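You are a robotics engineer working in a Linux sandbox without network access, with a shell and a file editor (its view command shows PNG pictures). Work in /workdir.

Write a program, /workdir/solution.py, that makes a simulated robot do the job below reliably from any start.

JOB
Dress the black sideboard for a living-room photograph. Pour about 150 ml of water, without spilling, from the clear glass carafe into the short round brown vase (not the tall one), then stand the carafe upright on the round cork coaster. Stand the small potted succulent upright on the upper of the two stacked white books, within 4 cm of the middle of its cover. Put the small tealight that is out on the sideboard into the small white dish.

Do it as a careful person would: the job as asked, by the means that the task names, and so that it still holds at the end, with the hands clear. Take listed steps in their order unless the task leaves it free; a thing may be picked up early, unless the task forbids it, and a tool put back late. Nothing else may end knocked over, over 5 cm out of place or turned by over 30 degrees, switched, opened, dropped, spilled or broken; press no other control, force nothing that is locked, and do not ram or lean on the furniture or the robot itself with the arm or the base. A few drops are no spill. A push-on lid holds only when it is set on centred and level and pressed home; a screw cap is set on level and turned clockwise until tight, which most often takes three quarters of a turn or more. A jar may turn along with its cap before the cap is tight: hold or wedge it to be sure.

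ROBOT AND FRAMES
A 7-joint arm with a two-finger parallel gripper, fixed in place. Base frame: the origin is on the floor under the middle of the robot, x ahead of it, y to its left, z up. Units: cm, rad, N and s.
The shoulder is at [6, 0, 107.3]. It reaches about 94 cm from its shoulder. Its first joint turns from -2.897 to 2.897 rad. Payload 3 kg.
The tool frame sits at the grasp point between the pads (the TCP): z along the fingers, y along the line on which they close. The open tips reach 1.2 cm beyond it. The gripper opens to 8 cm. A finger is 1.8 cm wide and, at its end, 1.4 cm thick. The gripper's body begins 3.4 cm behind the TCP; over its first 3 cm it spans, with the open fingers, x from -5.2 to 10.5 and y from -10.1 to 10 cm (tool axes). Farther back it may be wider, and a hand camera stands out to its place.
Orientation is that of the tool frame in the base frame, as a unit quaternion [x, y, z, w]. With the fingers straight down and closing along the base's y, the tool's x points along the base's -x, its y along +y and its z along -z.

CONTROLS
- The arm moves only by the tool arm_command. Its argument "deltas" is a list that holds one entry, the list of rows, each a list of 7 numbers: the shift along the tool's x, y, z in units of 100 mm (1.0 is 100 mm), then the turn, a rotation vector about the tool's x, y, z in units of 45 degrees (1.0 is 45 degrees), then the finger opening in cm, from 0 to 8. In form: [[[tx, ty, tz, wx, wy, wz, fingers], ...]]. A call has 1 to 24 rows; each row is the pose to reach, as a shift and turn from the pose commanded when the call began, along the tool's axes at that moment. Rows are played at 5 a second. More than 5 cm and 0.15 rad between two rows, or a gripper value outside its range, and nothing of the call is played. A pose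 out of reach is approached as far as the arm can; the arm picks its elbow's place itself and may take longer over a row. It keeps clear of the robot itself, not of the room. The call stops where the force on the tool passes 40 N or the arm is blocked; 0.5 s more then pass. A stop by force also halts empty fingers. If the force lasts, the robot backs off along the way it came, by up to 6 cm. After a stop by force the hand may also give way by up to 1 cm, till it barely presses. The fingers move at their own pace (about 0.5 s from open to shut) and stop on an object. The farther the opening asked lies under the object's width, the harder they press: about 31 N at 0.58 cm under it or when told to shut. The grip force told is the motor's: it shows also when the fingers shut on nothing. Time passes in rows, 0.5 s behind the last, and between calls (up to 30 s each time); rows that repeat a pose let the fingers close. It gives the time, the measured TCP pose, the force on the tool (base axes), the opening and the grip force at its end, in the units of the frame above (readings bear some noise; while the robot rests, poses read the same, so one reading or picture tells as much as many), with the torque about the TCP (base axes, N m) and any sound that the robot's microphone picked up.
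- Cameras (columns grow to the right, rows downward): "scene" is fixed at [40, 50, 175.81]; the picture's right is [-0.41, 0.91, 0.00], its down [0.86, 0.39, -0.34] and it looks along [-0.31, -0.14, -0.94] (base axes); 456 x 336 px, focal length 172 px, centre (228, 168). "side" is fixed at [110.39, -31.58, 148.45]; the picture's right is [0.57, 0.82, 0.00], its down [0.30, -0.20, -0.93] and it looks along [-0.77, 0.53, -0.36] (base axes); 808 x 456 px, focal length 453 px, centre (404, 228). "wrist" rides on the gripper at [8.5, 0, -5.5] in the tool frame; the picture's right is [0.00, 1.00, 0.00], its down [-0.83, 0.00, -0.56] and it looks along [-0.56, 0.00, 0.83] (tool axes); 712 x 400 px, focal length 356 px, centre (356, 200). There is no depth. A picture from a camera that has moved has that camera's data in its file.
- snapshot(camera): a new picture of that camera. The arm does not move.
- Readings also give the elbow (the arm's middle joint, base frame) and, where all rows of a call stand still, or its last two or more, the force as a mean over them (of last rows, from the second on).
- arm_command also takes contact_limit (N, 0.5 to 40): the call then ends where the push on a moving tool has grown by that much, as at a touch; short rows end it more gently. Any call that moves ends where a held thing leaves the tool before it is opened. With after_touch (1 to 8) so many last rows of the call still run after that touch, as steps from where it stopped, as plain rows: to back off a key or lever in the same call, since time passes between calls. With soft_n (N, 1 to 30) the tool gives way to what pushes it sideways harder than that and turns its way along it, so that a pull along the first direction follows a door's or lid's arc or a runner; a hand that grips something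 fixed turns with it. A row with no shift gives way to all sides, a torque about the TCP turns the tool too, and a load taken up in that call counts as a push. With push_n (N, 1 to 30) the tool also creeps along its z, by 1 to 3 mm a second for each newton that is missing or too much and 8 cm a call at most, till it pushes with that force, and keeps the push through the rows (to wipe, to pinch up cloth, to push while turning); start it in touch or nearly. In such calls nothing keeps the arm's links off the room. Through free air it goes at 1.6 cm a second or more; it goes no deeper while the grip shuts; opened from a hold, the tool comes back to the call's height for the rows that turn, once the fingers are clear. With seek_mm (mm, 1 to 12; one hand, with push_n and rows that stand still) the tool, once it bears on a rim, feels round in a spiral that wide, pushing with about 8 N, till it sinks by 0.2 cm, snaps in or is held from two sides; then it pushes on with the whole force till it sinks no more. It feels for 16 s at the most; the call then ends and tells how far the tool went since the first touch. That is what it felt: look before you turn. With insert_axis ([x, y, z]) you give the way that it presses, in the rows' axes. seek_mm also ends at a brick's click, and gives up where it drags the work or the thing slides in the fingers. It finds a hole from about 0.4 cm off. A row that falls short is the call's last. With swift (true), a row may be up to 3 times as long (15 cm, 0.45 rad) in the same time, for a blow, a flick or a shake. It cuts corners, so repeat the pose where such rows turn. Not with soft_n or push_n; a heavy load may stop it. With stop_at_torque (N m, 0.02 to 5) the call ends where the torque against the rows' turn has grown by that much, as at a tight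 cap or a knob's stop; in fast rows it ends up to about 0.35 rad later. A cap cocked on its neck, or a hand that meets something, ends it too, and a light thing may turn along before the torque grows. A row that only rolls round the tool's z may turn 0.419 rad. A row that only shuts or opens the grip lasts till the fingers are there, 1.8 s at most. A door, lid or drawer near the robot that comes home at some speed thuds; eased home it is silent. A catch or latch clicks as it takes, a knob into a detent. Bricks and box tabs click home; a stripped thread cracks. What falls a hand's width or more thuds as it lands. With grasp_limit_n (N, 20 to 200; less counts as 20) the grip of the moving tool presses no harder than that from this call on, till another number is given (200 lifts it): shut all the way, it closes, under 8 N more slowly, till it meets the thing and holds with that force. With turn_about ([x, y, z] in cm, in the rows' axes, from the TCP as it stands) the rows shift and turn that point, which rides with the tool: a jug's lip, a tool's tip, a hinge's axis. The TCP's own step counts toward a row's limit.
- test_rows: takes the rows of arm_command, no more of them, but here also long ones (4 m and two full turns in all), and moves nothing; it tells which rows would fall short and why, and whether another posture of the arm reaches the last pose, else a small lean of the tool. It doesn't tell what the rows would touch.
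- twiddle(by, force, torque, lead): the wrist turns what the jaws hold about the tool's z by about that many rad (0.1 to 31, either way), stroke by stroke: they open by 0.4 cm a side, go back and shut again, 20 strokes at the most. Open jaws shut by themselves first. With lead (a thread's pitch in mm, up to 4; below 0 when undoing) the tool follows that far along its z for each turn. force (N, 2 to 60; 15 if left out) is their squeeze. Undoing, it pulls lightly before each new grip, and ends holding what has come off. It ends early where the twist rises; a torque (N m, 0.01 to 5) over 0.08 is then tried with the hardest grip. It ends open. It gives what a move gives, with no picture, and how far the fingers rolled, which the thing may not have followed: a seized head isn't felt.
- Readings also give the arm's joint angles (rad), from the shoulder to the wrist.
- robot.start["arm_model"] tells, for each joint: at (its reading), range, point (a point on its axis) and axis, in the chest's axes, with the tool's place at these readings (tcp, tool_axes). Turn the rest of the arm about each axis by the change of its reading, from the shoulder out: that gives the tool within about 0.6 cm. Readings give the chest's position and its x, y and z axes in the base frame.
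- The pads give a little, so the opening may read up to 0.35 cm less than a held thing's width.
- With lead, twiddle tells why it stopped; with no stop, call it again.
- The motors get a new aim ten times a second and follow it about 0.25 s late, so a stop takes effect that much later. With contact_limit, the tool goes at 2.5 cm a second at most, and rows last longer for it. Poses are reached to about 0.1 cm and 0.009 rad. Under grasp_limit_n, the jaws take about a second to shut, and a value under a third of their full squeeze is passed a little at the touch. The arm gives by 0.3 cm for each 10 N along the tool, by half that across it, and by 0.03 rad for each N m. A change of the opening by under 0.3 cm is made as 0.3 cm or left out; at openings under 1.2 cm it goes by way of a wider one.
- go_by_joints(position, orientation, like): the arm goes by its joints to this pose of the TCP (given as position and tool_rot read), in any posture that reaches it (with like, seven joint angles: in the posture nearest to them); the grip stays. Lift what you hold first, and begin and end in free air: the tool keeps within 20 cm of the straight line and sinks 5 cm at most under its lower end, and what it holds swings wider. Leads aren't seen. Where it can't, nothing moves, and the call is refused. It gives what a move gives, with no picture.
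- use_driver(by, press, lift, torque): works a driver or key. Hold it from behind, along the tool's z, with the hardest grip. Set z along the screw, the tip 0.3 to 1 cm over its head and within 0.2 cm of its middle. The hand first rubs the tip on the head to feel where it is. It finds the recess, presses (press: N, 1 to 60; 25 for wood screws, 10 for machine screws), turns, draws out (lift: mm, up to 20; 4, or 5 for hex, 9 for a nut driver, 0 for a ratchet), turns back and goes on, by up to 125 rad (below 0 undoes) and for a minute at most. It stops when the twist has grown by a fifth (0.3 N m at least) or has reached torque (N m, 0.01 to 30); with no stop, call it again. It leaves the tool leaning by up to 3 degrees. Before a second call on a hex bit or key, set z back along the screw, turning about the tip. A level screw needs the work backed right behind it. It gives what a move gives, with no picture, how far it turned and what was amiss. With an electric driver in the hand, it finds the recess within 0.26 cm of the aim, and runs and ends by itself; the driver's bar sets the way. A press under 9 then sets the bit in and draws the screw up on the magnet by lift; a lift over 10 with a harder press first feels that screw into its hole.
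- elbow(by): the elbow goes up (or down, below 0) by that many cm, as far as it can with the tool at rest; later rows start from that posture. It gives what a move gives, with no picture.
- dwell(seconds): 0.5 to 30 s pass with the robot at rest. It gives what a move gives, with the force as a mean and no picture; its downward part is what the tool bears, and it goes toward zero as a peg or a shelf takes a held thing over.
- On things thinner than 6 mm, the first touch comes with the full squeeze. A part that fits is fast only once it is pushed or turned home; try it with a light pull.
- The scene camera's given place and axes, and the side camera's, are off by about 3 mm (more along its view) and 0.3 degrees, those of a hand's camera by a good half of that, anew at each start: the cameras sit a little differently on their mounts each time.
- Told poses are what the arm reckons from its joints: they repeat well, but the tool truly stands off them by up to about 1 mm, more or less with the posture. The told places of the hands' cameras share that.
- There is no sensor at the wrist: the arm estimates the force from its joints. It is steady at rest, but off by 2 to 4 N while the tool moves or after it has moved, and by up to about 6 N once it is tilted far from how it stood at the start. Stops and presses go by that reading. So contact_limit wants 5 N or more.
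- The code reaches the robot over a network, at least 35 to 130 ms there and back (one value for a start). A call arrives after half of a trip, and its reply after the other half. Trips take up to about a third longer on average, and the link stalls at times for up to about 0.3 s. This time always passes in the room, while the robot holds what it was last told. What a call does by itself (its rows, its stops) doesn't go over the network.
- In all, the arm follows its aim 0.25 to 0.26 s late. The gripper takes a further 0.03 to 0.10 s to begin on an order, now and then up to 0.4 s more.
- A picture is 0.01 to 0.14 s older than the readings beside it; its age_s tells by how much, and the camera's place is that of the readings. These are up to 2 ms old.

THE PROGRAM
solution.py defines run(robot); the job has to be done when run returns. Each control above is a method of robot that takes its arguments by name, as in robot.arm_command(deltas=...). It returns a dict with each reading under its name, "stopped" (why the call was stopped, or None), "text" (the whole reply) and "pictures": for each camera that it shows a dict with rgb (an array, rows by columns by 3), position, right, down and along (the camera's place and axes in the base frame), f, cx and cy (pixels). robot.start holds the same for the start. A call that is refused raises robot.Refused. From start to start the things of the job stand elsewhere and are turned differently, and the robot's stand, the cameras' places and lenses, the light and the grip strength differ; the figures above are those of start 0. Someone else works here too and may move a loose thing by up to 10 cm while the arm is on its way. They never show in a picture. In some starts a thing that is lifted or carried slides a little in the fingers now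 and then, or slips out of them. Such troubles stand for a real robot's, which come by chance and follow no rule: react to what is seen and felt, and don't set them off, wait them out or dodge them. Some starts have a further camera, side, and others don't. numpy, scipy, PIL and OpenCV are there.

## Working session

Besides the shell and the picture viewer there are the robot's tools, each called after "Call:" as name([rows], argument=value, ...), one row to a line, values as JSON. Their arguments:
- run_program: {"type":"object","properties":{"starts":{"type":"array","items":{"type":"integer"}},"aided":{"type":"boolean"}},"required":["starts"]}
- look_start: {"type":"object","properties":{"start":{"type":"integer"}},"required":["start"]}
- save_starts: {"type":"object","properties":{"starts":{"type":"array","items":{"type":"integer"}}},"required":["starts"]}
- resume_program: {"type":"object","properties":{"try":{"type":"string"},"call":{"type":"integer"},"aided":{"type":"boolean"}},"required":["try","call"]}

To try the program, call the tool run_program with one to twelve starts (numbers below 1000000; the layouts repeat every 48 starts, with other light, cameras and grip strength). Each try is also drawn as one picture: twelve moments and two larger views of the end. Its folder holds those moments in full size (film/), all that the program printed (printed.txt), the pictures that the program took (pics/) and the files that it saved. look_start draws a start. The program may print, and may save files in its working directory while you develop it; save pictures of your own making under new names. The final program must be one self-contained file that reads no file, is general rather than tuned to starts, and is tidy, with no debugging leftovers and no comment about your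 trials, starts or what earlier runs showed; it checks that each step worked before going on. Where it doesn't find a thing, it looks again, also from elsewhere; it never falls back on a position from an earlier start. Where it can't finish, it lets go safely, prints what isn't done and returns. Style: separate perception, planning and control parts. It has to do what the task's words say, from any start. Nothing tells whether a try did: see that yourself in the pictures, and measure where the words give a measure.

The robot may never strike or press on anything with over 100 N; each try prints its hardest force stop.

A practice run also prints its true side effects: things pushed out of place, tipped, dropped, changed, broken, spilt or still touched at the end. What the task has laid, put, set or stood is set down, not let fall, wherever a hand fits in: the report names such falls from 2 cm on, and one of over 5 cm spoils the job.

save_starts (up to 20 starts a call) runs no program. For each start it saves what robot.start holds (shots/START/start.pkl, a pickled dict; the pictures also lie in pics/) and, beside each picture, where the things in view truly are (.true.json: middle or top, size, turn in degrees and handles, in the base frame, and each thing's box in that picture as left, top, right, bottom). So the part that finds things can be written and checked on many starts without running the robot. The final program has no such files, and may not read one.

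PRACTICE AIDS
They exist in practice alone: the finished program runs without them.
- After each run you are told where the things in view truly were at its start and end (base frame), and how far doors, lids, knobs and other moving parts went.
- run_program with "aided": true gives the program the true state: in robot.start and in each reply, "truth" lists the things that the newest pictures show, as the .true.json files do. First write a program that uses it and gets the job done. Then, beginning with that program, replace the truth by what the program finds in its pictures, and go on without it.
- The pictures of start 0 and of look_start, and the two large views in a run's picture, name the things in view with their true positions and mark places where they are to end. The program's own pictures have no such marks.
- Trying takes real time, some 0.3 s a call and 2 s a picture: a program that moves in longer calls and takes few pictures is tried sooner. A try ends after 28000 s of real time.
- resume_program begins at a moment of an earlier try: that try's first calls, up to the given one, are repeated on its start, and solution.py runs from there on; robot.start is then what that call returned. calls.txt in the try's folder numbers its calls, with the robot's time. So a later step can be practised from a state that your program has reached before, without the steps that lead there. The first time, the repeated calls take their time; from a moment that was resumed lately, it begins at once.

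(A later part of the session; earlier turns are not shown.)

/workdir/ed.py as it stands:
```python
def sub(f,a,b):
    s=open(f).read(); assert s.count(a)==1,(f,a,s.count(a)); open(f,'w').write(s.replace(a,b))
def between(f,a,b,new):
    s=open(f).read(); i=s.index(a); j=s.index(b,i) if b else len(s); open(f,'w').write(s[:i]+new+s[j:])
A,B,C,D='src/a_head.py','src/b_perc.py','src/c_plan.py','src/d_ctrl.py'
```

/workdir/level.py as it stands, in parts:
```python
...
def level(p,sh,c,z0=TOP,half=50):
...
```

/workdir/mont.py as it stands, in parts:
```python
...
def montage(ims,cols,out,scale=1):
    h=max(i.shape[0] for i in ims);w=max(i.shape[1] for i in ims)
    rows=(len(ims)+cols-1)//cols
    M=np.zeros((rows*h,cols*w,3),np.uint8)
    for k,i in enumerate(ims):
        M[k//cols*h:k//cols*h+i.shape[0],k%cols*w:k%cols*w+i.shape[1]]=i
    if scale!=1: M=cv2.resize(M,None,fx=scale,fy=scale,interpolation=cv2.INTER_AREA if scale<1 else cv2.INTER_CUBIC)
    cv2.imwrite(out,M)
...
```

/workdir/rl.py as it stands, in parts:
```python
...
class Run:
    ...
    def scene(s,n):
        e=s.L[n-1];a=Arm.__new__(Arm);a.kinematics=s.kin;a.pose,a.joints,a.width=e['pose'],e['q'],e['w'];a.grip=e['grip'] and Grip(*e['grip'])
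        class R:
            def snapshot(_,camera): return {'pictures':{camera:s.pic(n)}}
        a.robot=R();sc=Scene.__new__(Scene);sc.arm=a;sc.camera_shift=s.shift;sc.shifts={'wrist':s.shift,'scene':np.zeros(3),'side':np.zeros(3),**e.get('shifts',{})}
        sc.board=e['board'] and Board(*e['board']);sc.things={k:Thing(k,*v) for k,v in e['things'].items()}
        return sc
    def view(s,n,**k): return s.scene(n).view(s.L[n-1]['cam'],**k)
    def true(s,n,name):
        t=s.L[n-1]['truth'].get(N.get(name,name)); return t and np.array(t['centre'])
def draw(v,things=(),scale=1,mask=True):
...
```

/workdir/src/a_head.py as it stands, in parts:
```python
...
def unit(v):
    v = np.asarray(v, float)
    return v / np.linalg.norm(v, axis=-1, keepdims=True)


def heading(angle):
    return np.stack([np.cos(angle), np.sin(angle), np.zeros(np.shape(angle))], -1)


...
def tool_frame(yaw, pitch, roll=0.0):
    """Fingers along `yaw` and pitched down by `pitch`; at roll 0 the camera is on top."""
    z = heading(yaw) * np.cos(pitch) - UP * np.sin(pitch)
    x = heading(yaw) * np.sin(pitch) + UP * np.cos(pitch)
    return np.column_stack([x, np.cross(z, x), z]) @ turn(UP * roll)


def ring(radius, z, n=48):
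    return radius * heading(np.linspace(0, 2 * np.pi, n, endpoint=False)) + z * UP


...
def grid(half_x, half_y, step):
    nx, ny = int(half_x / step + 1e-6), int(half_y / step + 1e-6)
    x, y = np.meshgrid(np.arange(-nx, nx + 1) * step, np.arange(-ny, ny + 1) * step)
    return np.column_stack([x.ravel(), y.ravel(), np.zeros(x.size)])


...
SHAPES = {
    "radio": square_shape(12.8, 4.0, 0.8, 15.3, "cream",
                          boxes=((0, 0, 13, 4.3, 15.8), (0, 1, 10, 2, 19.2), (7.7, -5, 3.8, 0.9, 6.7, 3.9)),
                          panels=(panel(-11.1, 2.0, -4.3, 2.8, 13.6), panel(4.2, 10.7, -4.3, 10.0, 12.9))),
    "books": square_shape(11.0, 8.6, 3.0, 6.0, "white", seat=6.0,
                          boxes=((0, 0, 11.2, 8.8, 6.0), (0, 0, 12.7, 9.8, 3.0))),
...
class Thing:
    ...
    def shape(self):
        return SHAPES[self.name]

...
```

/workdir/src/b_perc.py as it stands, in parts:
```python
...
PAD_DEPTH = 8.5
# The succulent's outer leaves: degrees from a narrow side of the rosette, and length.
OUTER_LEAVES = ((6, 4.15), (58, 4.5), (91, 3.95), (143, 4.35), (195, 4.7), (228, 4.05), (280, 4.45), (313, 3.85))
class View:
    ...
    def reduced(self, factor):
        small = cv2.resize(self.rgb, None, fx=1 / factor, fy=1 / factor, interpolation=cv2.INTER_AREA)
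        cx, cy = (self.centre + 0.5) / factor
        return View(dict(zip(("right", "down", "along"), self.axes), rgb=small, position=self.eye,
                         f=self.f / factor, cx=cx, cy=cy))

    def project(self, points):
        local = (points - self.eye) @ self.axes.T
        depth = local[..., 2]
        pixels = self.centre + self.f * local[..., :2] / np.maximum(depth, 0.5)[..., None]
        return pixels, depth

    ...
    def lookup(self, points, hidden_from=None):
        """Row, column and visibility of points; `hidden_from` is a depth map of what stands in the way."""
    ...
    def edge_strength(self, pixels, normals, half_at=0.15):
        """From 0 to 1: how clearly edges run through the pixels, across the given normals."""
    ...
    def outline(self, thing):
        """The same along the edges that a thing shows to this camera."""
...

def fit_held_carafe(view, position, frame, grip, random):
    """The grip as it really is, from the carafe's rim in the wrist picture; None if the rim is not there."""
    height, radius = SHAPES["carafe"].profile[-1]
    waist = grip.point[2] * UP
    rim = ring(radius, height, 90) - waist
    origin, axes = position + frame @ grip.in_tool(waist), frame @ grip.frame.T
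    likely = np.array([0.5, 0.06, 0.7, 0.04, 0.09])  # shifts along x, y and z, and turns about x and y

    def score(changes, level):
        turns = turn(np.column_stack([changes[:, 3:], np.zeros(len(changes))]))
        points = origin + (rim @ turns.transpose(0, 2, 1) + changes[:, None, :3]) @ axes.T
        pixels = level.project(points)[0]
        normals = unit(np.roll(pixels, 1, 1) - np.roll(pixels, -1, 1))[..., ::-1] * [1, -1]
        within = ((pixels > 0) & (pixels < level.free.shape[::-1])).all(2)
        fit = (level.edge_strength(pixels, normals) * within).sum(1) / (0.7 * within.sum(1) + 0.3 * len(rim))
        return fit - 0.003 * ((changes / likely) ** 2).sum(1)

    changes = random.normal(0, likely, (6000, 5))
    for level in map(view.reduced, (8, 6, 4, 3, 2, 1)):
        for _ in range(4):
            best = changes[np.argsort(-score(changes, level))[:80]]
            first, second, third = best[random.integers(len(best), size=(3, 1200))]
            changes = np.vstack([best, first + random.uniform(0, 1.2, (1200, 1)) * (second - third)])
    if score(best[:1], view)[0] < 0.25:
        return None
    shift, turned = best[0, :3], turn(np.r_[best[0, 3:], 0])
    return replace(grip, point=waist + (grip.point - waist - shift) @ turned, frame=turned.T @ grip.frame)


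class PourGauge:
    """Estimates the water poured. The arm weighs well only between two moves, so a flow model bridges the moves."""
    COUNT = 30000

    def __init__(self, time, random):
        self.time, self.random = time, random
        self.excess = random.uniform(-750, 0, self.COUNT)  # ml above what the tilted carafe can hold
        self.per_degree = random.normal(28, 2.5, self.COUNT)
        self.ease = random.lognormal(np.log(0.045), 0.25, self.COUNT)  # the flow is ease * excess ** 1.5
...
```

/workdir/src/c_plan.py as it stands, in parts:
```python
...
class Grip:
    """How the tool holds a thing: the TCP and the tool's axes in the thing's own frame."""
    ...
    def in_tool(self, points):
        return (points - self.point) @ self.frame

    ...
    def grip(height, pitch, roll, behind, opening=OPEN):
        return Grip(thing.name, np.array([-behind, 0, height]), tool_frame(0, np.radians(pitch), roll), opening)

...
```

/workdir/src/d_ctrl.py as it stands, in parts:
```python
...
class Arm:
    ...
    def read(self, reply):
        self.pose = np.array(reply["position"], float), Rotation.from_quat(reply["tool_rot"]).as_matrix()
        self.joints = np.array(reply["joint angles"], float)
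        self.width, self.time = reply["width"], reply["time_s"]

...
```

View /workdir/v/a.jpg

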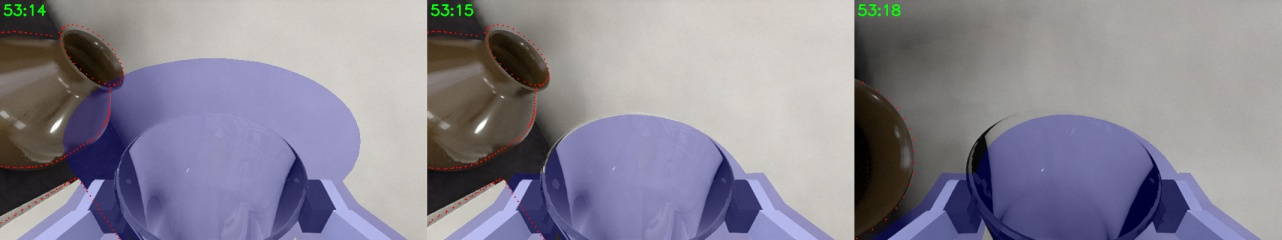

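```bash
cd /workdir && for s in 53 52; do grep -A40 -m1 "took" runs/011_start$s/printed.txt | grep -E "^   t|took" | sed -e 's/ q \[[^]]*\]//' | cut -c1-120; done; grep -A32 "took w7.72" runs/011_start53/printed.txt | grep -E "^   t|took" | sed -e 's/ q \[[^]]*\]//' | cut -c1-120|head -11;  grep -A22 "took w3.7" runs/011_start53/printed.txt | grep -E "^   t|took" | sed -e 's/ q \[[^]]*\]//' | cut -c1-120|head -9; python3 -c "
from rl import *
for s in ('t52','t53','t57'):
  r=Run(s);print([(n,e['truth'][e['grip'][0]].get('tilt')) for n,e in enumerate(r.L,1) if e['grip'] and e['cam']=='wrist'])"
```

```text
40s took w7.07
   t 43.8 [ 38.62  48.67 128.15] F [-2.0, 0.4, -10.9] w 7.99 30.6 
   t 47.9 [  5.78  61.68 128.91] F [-0.3, 2.7, -9.4] w 7.99 30.3 
   t 52.1 [  8.52  62.1  126.49] F [-1.1, 2.7, -10.1] w 7.97 30.1 
   t 58.5 [ 10.72  79.47 124.9 ] F [-1.2, 2.1, -9.2] w 7.96 28.9 
   t 61.0 [ 10.58  79.6  122.64] F [-0.6, 2.0, -9.6] w 7.96 28.9 
   t 66.6 [  5.55  61.45 132.15] F [-2.1, 0.4, -8.8] w 7.96 28.7 
   t 67.5 [  5.57  61.47 132.16] F [-1.7, 0.8, -8.9] w 7.94 28.2 
   t 72.5 [ 40.9   29.83 131.49] F [-1.6, 1.0, -9.6] w 7.94 27.8 
   t 74.7 [ 40.87  29.8  125.94] F [-1.8, 1.7, -12.0] w 7.97 29.3 
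   t 78.2 [ 41.36  29.52 123.29] F [-0.9, -0.4, -10.7] w 7.97 29.1 
   t 80.4 [ 41.4   29.53 122.54] F [-1.0, 0.9, -6.9] w 7.97 28.8 stopped in row 8: the force on the tool changed by as m
   t 81.5 [ 41.4   29.53 122.54] F [-0.91, 0.94, -7.16] w 7.97 28.2 
   t 82.8 [ 41.31  29.52 122.52] F [-2.2, 0.81, -4.77] w 7.99 0.5 
   t 85.4 [ 38.46  29.88 122.54] F [-0.7, 0.0, -0.3] w 7.99 0.1 
39s took w7.08
   t 42.6 [ 35.89  28.73 128.11] F [0.5, 0.6, -7.1] w 7.08 43.2 
   t 47.0 [ 14.59  59.85 129.06] F [0.5, 1.2, -8.1] w 7.08 43.4 
   t 51.4 [ 17.26  59.15 126.5 ] F [0.0, 1.8, -7.4] w 7.08 43.3 
   t 56.8 [ 29.    72.14 123.86] F [0.9, 2.2, -7.6] w 7.08 42.5 
   t 59.5 [ 29.01  72.25 121.91] F [0.5, 2.7, -6.6] w 7.08 43.4 
   t 65.0 [ 14.7   59.93 128.72] F [0.3, 2.1, -6.5] w 7.28 42.9 
   t 66.0 [ 14.71  59.91 128.82] F [0.7, 2.9, -6.3] w 7.28 43.3 
   t 70.4 [ 50.65  43.56 127.81] F [0.5, 2.2, -6.2] w 7.28 43.0 
   t 73.3 [ 50.53  43.44 122.58] F [-1.1, 2.5, -8.3] w 7.28 43.5 
   t 77.0 [ 50.36  43.44 120.68] F [-0.3, 0.9, -7.0] w 7.28 43.1 
   t 79.6 [ 50.34  43.47 119.52] F [-0.7, 1.4, -3.8] w 7.28 42.9 stopped in row 10: the force on the tool changed by as 
   t 80.7 [ 50.34  43.47 119.52] F [-0.58, 1.25, -3.9] w 7.28 42.9 
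   t 82.5 [ 50.35  43.51 119.55] F [0.0, 2.83, -0.62] w 8.0 0.0 
   t 85.0 [ 47.39  43.71 119.25] F [-0.3, 1.0, 0.8] w 8.0 0.1 
115s took w7.72
   t 118.1 [ 60.08  27.78 120.2 ] F [-0.8, 0.1, -3.0] w 7.72 18.3 
   t 121.5 [ 42.31  49.17 120.4 ] F [-2.2, 1.8, -3.0] w 7.72 18.6 
   t 125.4 [ 16.82  60.36 120.28] F [-0.2, 2.7, -3.7] w 7.67 16.2 
   t 127.3 [ 16.82  60.26 116.32] F [-0.6, 2.5, -2.4] w 7.67 16.2 
   t 130.7 [ 16.86  60.38 113.75] F [-1.3, 1.9, -2.6] w 7.67 16.4 
   t 132.9 [ 16.89  60.4  113.05] F [-2.3, 2.7, -2.7] w 7.67 16.7 stopped in row 8: the force on the tool changed by as 
   t 134.0 [ 16.89  60.4  113.05] F [-2.25, 2.51, -2.9] w 7.67 16.7 
   t 135.4 [ 16.89  60.43 113.07] F [-2.42, 3.51, -0.19] w 7.99 0.0 
   t 137.9 [ 16.88  60.36 116.04] F [-1.1, 2.1, -0.2] w 7.99 0.0 
   t 139.9 [ 16.91  60.38 121.06] F [-0.7, 0.7, -0.2] w 7.99 0.0 
161s took w3.71
   t 165.3 [ 62.75   6.84 122.11] F [-1.8, 0.7, 0.3] w 3.71 17.3 
   t 169.5 [ 55.66  43.41 122.2 ] F [0.1, 1.4, -0.1] w 3.67 15.9 
   t 173.8 [ 55.48  43.31 104.89] F [-0.1, 0.7, -0.4] w 3.67 16.3 
   t 176.2 [ 55.51  43.34 102.43] F [0.2, 2.0, -1.1] w 3.67 15.8 
   t 178.4 [ 55.51  43.32 101.67] F [-0.9, 1.7, -0.3] w 3.67 16.8 stopped in row 8: the force on the tool changed by as 
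   t 179.4 [ 55.52  43.31 101.67] F [-0.76, 1.64, -0.66] w 3.67 16.2 
   t 180.8 [ 55.52  43.31 101.67] F [-0.49, 1.77, -0.87] w 4.88 0.0 
   t 183.4 [ 55.55  43.3  104.62] F [-0.7, 3.5, -0.3] w 4.88 0.0 
[(12, 1), (14, 57), (15, 58), (17, 70), (18, 70), (20, 69), (21, 5), (23, 5), (25, 5), (34, 0), (44, 0), (46, 0)]
[(12, 2), (14, 55), (15, 55), (17, 68), (18, 68), (20, 68), (21, 3), (23, 3), (25, 3), (34, 0), (36, 7), (38, 7), (48, 0), (50, 0)]
[(12, 0), (14, 57), (15, 58), (17, 68), (18, 68), (20, 70), (21, 2), (23, 2), (25, 2), (27, 2), (40, 1), (50, 1), (52, 0)]
```

```bash
cd /workdir && export OMP_NUM_THREADS=1 OPENBLAS_NUM_THREADS=1; cat > t11.py <<'E'
from rl import *
from scipy.optimize import minimize
ims=[]
for s in (48,49,50,51,52,54,55,56):
    r=Run(f't{s}');V=[]
    for n,e in enumerate(r.L,1):
        if e['cam']=='wrist' and e['grip'] and e['grip'][0]=='carafe' and len(V)<2: V.append((r.view(n),e['pose'],(r.true(n,'carafe')-e['pose'][0])@e['pose'][1]))
    c=V[0][2]
    def sc(rad,z,dy,dz,k=0):
        g=Grip('carafe',np.array([-c[2]-dz,dy,12.6-c[0]]),tool_frame(0,0));t=0
        for v,(p,R),_ in V:
            px=v.project(p+g.in_tool(ring(rad,z,120))@R.T)[0];nm=unit(np.roll(px,1,0)-np.roll(px,-1,0))[:,::-1]*[1,-1]
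            w=((px>0)&(px<[712,400])).all(1);t+=(v.edge_strength(px,nm)*w).sum()/w.sum()/2
        return t
    res=[]
    for rad in np.arange(3.6,4.4,.025):
        res.append(max((sc(rad,z,dy,dz),rad,z,dy,dz) for z in np.arange(24.9,25.5,.04) for dy in (-.04,0,.04) for dz in np.arange(-.2,.21,.05)))
    res=np.array(res)
    a=res[res[:,0].argmax()]
    prof=[sc(rad,*a[2:]) for rad in np.arange(3.6,4.5,.025)]
    print(s,a,' '.join(f'{p*100:.0f}' for p in prof))
E
python3 t11.py
```

```text
48 [ 0.38  4.22 25.14  0.    0.2 ] 3 3 3 2 2 2 2 3 3 2 3 3 4 4 4 6 13 16 17 20 21 25 28 25 29 38 32 25 24 21 21 19 17 14 13 12
49 [ 0.61  4.25 24.98  0.04  0.15] 7 8 9 9 9 8 8 7 8 7 7 8 10 13 16 18 22 25 29 32 34 37 40 44 48 57 61 54 47 39 33 28 26 25 23 16
50 [ 0.35  4.05 25.34 -0.04  0.1 ] 4 4 4 5 6 8 8 9 11 14 15 15 17 21 23 25 28 32 35 32 28 23 23 18 17 15 11 9 4 4 4 5 4 4 5 4
51 [ 0.53  4.12 25.1  -0.04 -0.1 ] 5 4 4 5 5 5 7 7 9 10 13 18 25 28 29 30 29 31 37 44 47 53 52 45 38 32 26 21 22 16 14 14 13 10 10 8
52 [ 0.43  4.02 25.42 -0.04  0.05] 3 2 3 2 3 4 5 6 10 15 19 23 25 29 33 35 38 43 33 23 22 19 15 12 10 9 8 6 5 4 4 4 3 3 3 2
54 [ 0.48  4.17 25.22  0.04 -0.05] 3 3 2 2 3 3 5 5 8 11 12 15 18 21 28 34 40 40 39 36 38 39 44 48 48 40 29 25 21 18 13 10 6 4 2 2
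55 [ 0.45  3.82 25.3   0.04 -0.1 ] 13 16 18 21 22 23 31 35 39 45 37 28 22 21 22 26 18 11 8 5 4 4 4 4 5 4 5 4 4 4 4 6 6 6 4 3
56 [ 0.39  4.   25.02  0.   -0.1 ] 4 4 5 4 4 7 10 12 15 17 18 20 26 32 35 38 39 36 31 30 26 25 26 21 15 12 9 8 7 6 5 5 5 5 5 4
```

```bash
cd /workdir && export OMP_NUM_THREADS=1 OPENBLAS_NUM_THREADS=1; cat > e1.py <<'E'
from ed import *
between(B,"def fit_held_carafe(","class PourGauge",'''def rim_offset(view, position, frame, grip):
    """How far the held carafe's rim lies from where the grip would have it, in the carafe's axes; or None."""
    rim = np.array([ring(radius, SHAPES["carafe"].height, 72) for radius in RIM_RADII])

    def score(offsets, level):
        pixels = level.project(position + grip.in_tool(rim + offsets[:, None, None]) @ frame.T)[0]
        normals = unit(np.roll(pixels, 1, 2) - np.roll(pixels, -1, 2))[..., ::-1] * [1, -1]
        within = ((pixels > 0) & (pixels < level.free.shape[::-1])).all(3)
        return (level.edge_strength(pixels, normals) * within).mean((1, 2)) / (0.7 * within.mean((1, 2)) + 0.3)

    offsets = np.mgrid[-1:2:0.2, -0.6:0.7:0.2, -4.4:1.1:0.2].reshape(3, -1).T
    around = np.mgrid[-1:2, -1:2, -1:2].reshape(3, -1).T
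    for factor, step in ((8, 0.1), (4, 0.05), (2, 0.025)):
        best = offsets[np.argsort(-score(offsets, view.reduced(factor)))[:100]]
        offsets = np.unique((best[:, None] + step * around).reshape(-1, 3).round(3), axis=0)
    scores = score(offsets, view)
    return offsets[scores.argmax()] if scores.max() > 0.12 else None


''')
sub(B,"# The succulent's outer leaves","RIM_RADII = (3.85, 4.12)  # inner and outer edge of the carafe's mouth\n# The succulent's outer leaves")
E
python3 e1.py; cat > t11.py <<'E'
import rl
from rl import *
src=open('src/b_perc.py').read();src=src[src.index('def rim_offset'):src.index('class PourGauge')].replace("return offsets[scores.argmax()] if scores.max() > 0.12 else None","return offsets[scores.argmax()],scores.max()")
exec(src);RIM_RADII=eval(sys.argv[1])
g=Grip('carafe',np.array([-.3,0,20]),tool_frame(0,0));S=[]
for s in range(48,58):
    r=Run(f't{s}');o=f'{s}'
    for n,e in enumerate(r.L,1):
        if e['cam']=='wrist' and e['grip'] and e['grip'][0]=='carafe' and e['t']<95 and r.L[n-2]['t']!=e['t']:
            t=time.time();x,q=rim_offset(r.view(n),*e['pose'],g);o+=f' {np.int32(x*100)}{q*100:.0f}';S.append(q)
    print(' '.join(o.split()))
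print(np.mean(S),time.time()-t)
E
python3 t11.py "(3.85,4.12)" > v/o1 & python3 t11.py "(3.9,4.1)" > v/o2; wait; cat v/o1 v/o2
```

```text
48 [-22 -20 20]27 [-20 12 20]25 [-15 2 5]22 [-25 17 17]23 [-30 10 15]19 [-10 -12 7]26 [-20 -22 17]27
49 [17 -2 -5]47 [-5 2 -2]41 [-2 5 -5]40 [ 0 5 -5]41 [-40 -2 17]30 [-7 2 7]32
50 [-10 15 25]30 [15 12 12]26 [-22 -5 25]24 [-27 7 32]23 [-22 12 2]18 [-57 7 17]18
51 [ 7 7 -7]49 [ 0 10 2]35 [-5 15 2]30 [-5 17 7]31 [ -2 5 -12]27 [-2 2 -7]28
52 [-17 15 25]26 [-7 12 22]27 [15 10 17]20 [15 5 15]20 [ 52 -65 -102]20 [ 80 20 -60]20
53 [ 105 2 -380]47 [ 95 2 -345]30 [ 97 37 -322]26 [ 97 37 -310]26 [ 142 52 -347]35 [ 37 25 -330]28
54 [ 0 -5 -2]49 [-20 -5 2]29 [-42 15 17]22 [-27 10 15]24 [-47 -2 -12]18 [-25 5 7]19
55 [47 -5 -2]40 [45 2 -2]33 [50 2 0]31 [45 5 -2]30 [50 0 0]31 [ 40 -15 10]29
56 [ -7 -5 -17]35 [-45 17 -7]29 [-42 22 -5]24 [-45 17 -2]24 [-45 10 -5]25 [-15 0 -12]25
57 [ 22 5 -70]33 [ 5 22 -60]27 [ -2 15 -55]22 [ -5 10 -42]21 [ 22 2 -55]21 [ 17 2 -55]20 [ 20 0 -57]21
0.2807296629086551 0.35286664962768555
48 [-22 -17 20]34 [-12 2 7]32 [-17 2 5]27 [-15 5 12]28 [-12 -10 15]26 [-10 -12 12]35 [-10 -10 10]34
49 [-5 -7 -2]58 [-7 2 -2]55 [-5 5 -5]51 [-2 5 -5]53 [-2 -5 -2]41 [-2 -7 0]42
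50 [-2 2 20]36 [-2 12 17]36 [-10 5 15]29 [-7 7 12]28 [-30 7 7]23 [-30 2 2]22
51 [-12 7 -5]62 [ 0 10 5]44 [-2 10 7]38 [ 0 12 7]40 [-2 7 -5]33 [-2 5 -2]32
52 [ 0 7 20]33 [-10 10 25]32 [17 5 15]23 [15 2 30]23 [ 55 -70 -107]24 [ 52 -70 -107]22
53 [ 105 2 -375]55 [ 87 17 -352]35 [ 147 -22 -430]30 [ 150 -22 -440]29 [ 177 62 -367]36 [ 12 22 -325]32
54 [-22 -7 0]59 [-32 5 -10]33 [-47 5 -7]24 [-25 10 12]26 [-40 -12 -17]23 [-40 -12 -12]23
55 [50 -5 2]43 [47 2 2]38 [52 2 5]35 [47 5 2]34 [52 0 2]36 [50 -5 5]33
56 [-32 -7 -12]41 [-42 12 -12]35 [-35 10 -15]33 [-37 5 -15]32 [-35 -2 -15]33 [-32 -2 -17]33
57 [ 0 7 -65]43 [ 10 17 -57]35 [ 12 -5 -52]25 [ -2 7 -40]23 [ 27 7 -50]23 [-12 -25 -25]23 [ 15 2 -60]23
0.3425833371690206 0.3208773136138916
```

```bash
cd /workdir && export OMP_NUM_THREADS=1 OPENBLAS_NUM_THREADS=1; cat > t12.py <<'E'
from rl import *
rng=np.random.default_rng(0);ims=[]
def ev(v,t):
    sh=grid(.9,.9,.1);p,nm=v.outline(t);m=p+sh[:,None];seen=v.lookup(m)[2]
    s=(v.edge_strength(v.project(m)[0],nm)*seen).sum(1)/(seen.sum(1)+3)
    return s.max(),v.lookup(p)[2].sum()
for s in range(48,58):
    r=Run(f't{s}');ns=[n for n,e in enumerate(r.L,1) if e['cam']=='wrist' and e['phase']=='pour'][-2:];o=str(s)
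    for n in ns:
        v=r.view(n);t=r.scene(n).things['vase'];a=ev(v,t)
        b=np.array([ev(v,replace(t,foot=t.foot+rng.uniform(3,10)*heading(rng.uniform(0,7)))) for _ in range(60)])
        o+=f' | {a[0]:.2f} n{a[1]} moved {np.percentile(b[b[:,1]>8,0],[50,90,100])}'
    print(o);ims.append(draw(v,[t]))
montage(ims,4,'v/a.jpg',.5)
E
python3 t12.py
```

```text
48 | 0.53 n9 moved [0.09 0.17 0.35] | 0.48 n16 moved [0.12 0.25 0.38]
49 | 0.64 n18 moved [0.16 0.21 0.43] | 0.57 n28 moved [0.12 0.22 0.41]
50 | 0.54 n13 moved [0.13 0.25 0.33] | 0.47 n18 moved [0.12 0.19 0.25]
51 | 0.52 n18 moved [0.12 0.16 0.19] | 0.50 n26 moved [0.12 0.34 0.42]
52 | 0.50 n9 moved [0.09 0.18 0.34] | 0.54 n17 moved [0.12 0.27 0.4 ]
53 | 0.56 n16 moved [0.12 0.22 0.24] | 0.62 n13 moved [0.12 0.18 0.19]
54 | 0.65 n9 moved [0.1  0.12 0.45] | 0.56 n21 moved [0.12 0.29 0.44]
55 | 0.52 n17 moved [0.12 0.21 0.38] | 0.50 n23 moved [0.11 0.41 0.45]
56 | 0.51 n15 moved [0.09 0.19 0.38] | 0.47 n21 moved [0.13 0.31 0.36]
57 | 0.55 n13 moved [0.11 0.22 0.48] | 0.56 n18 moved [0.12 0.21 0.38]
```

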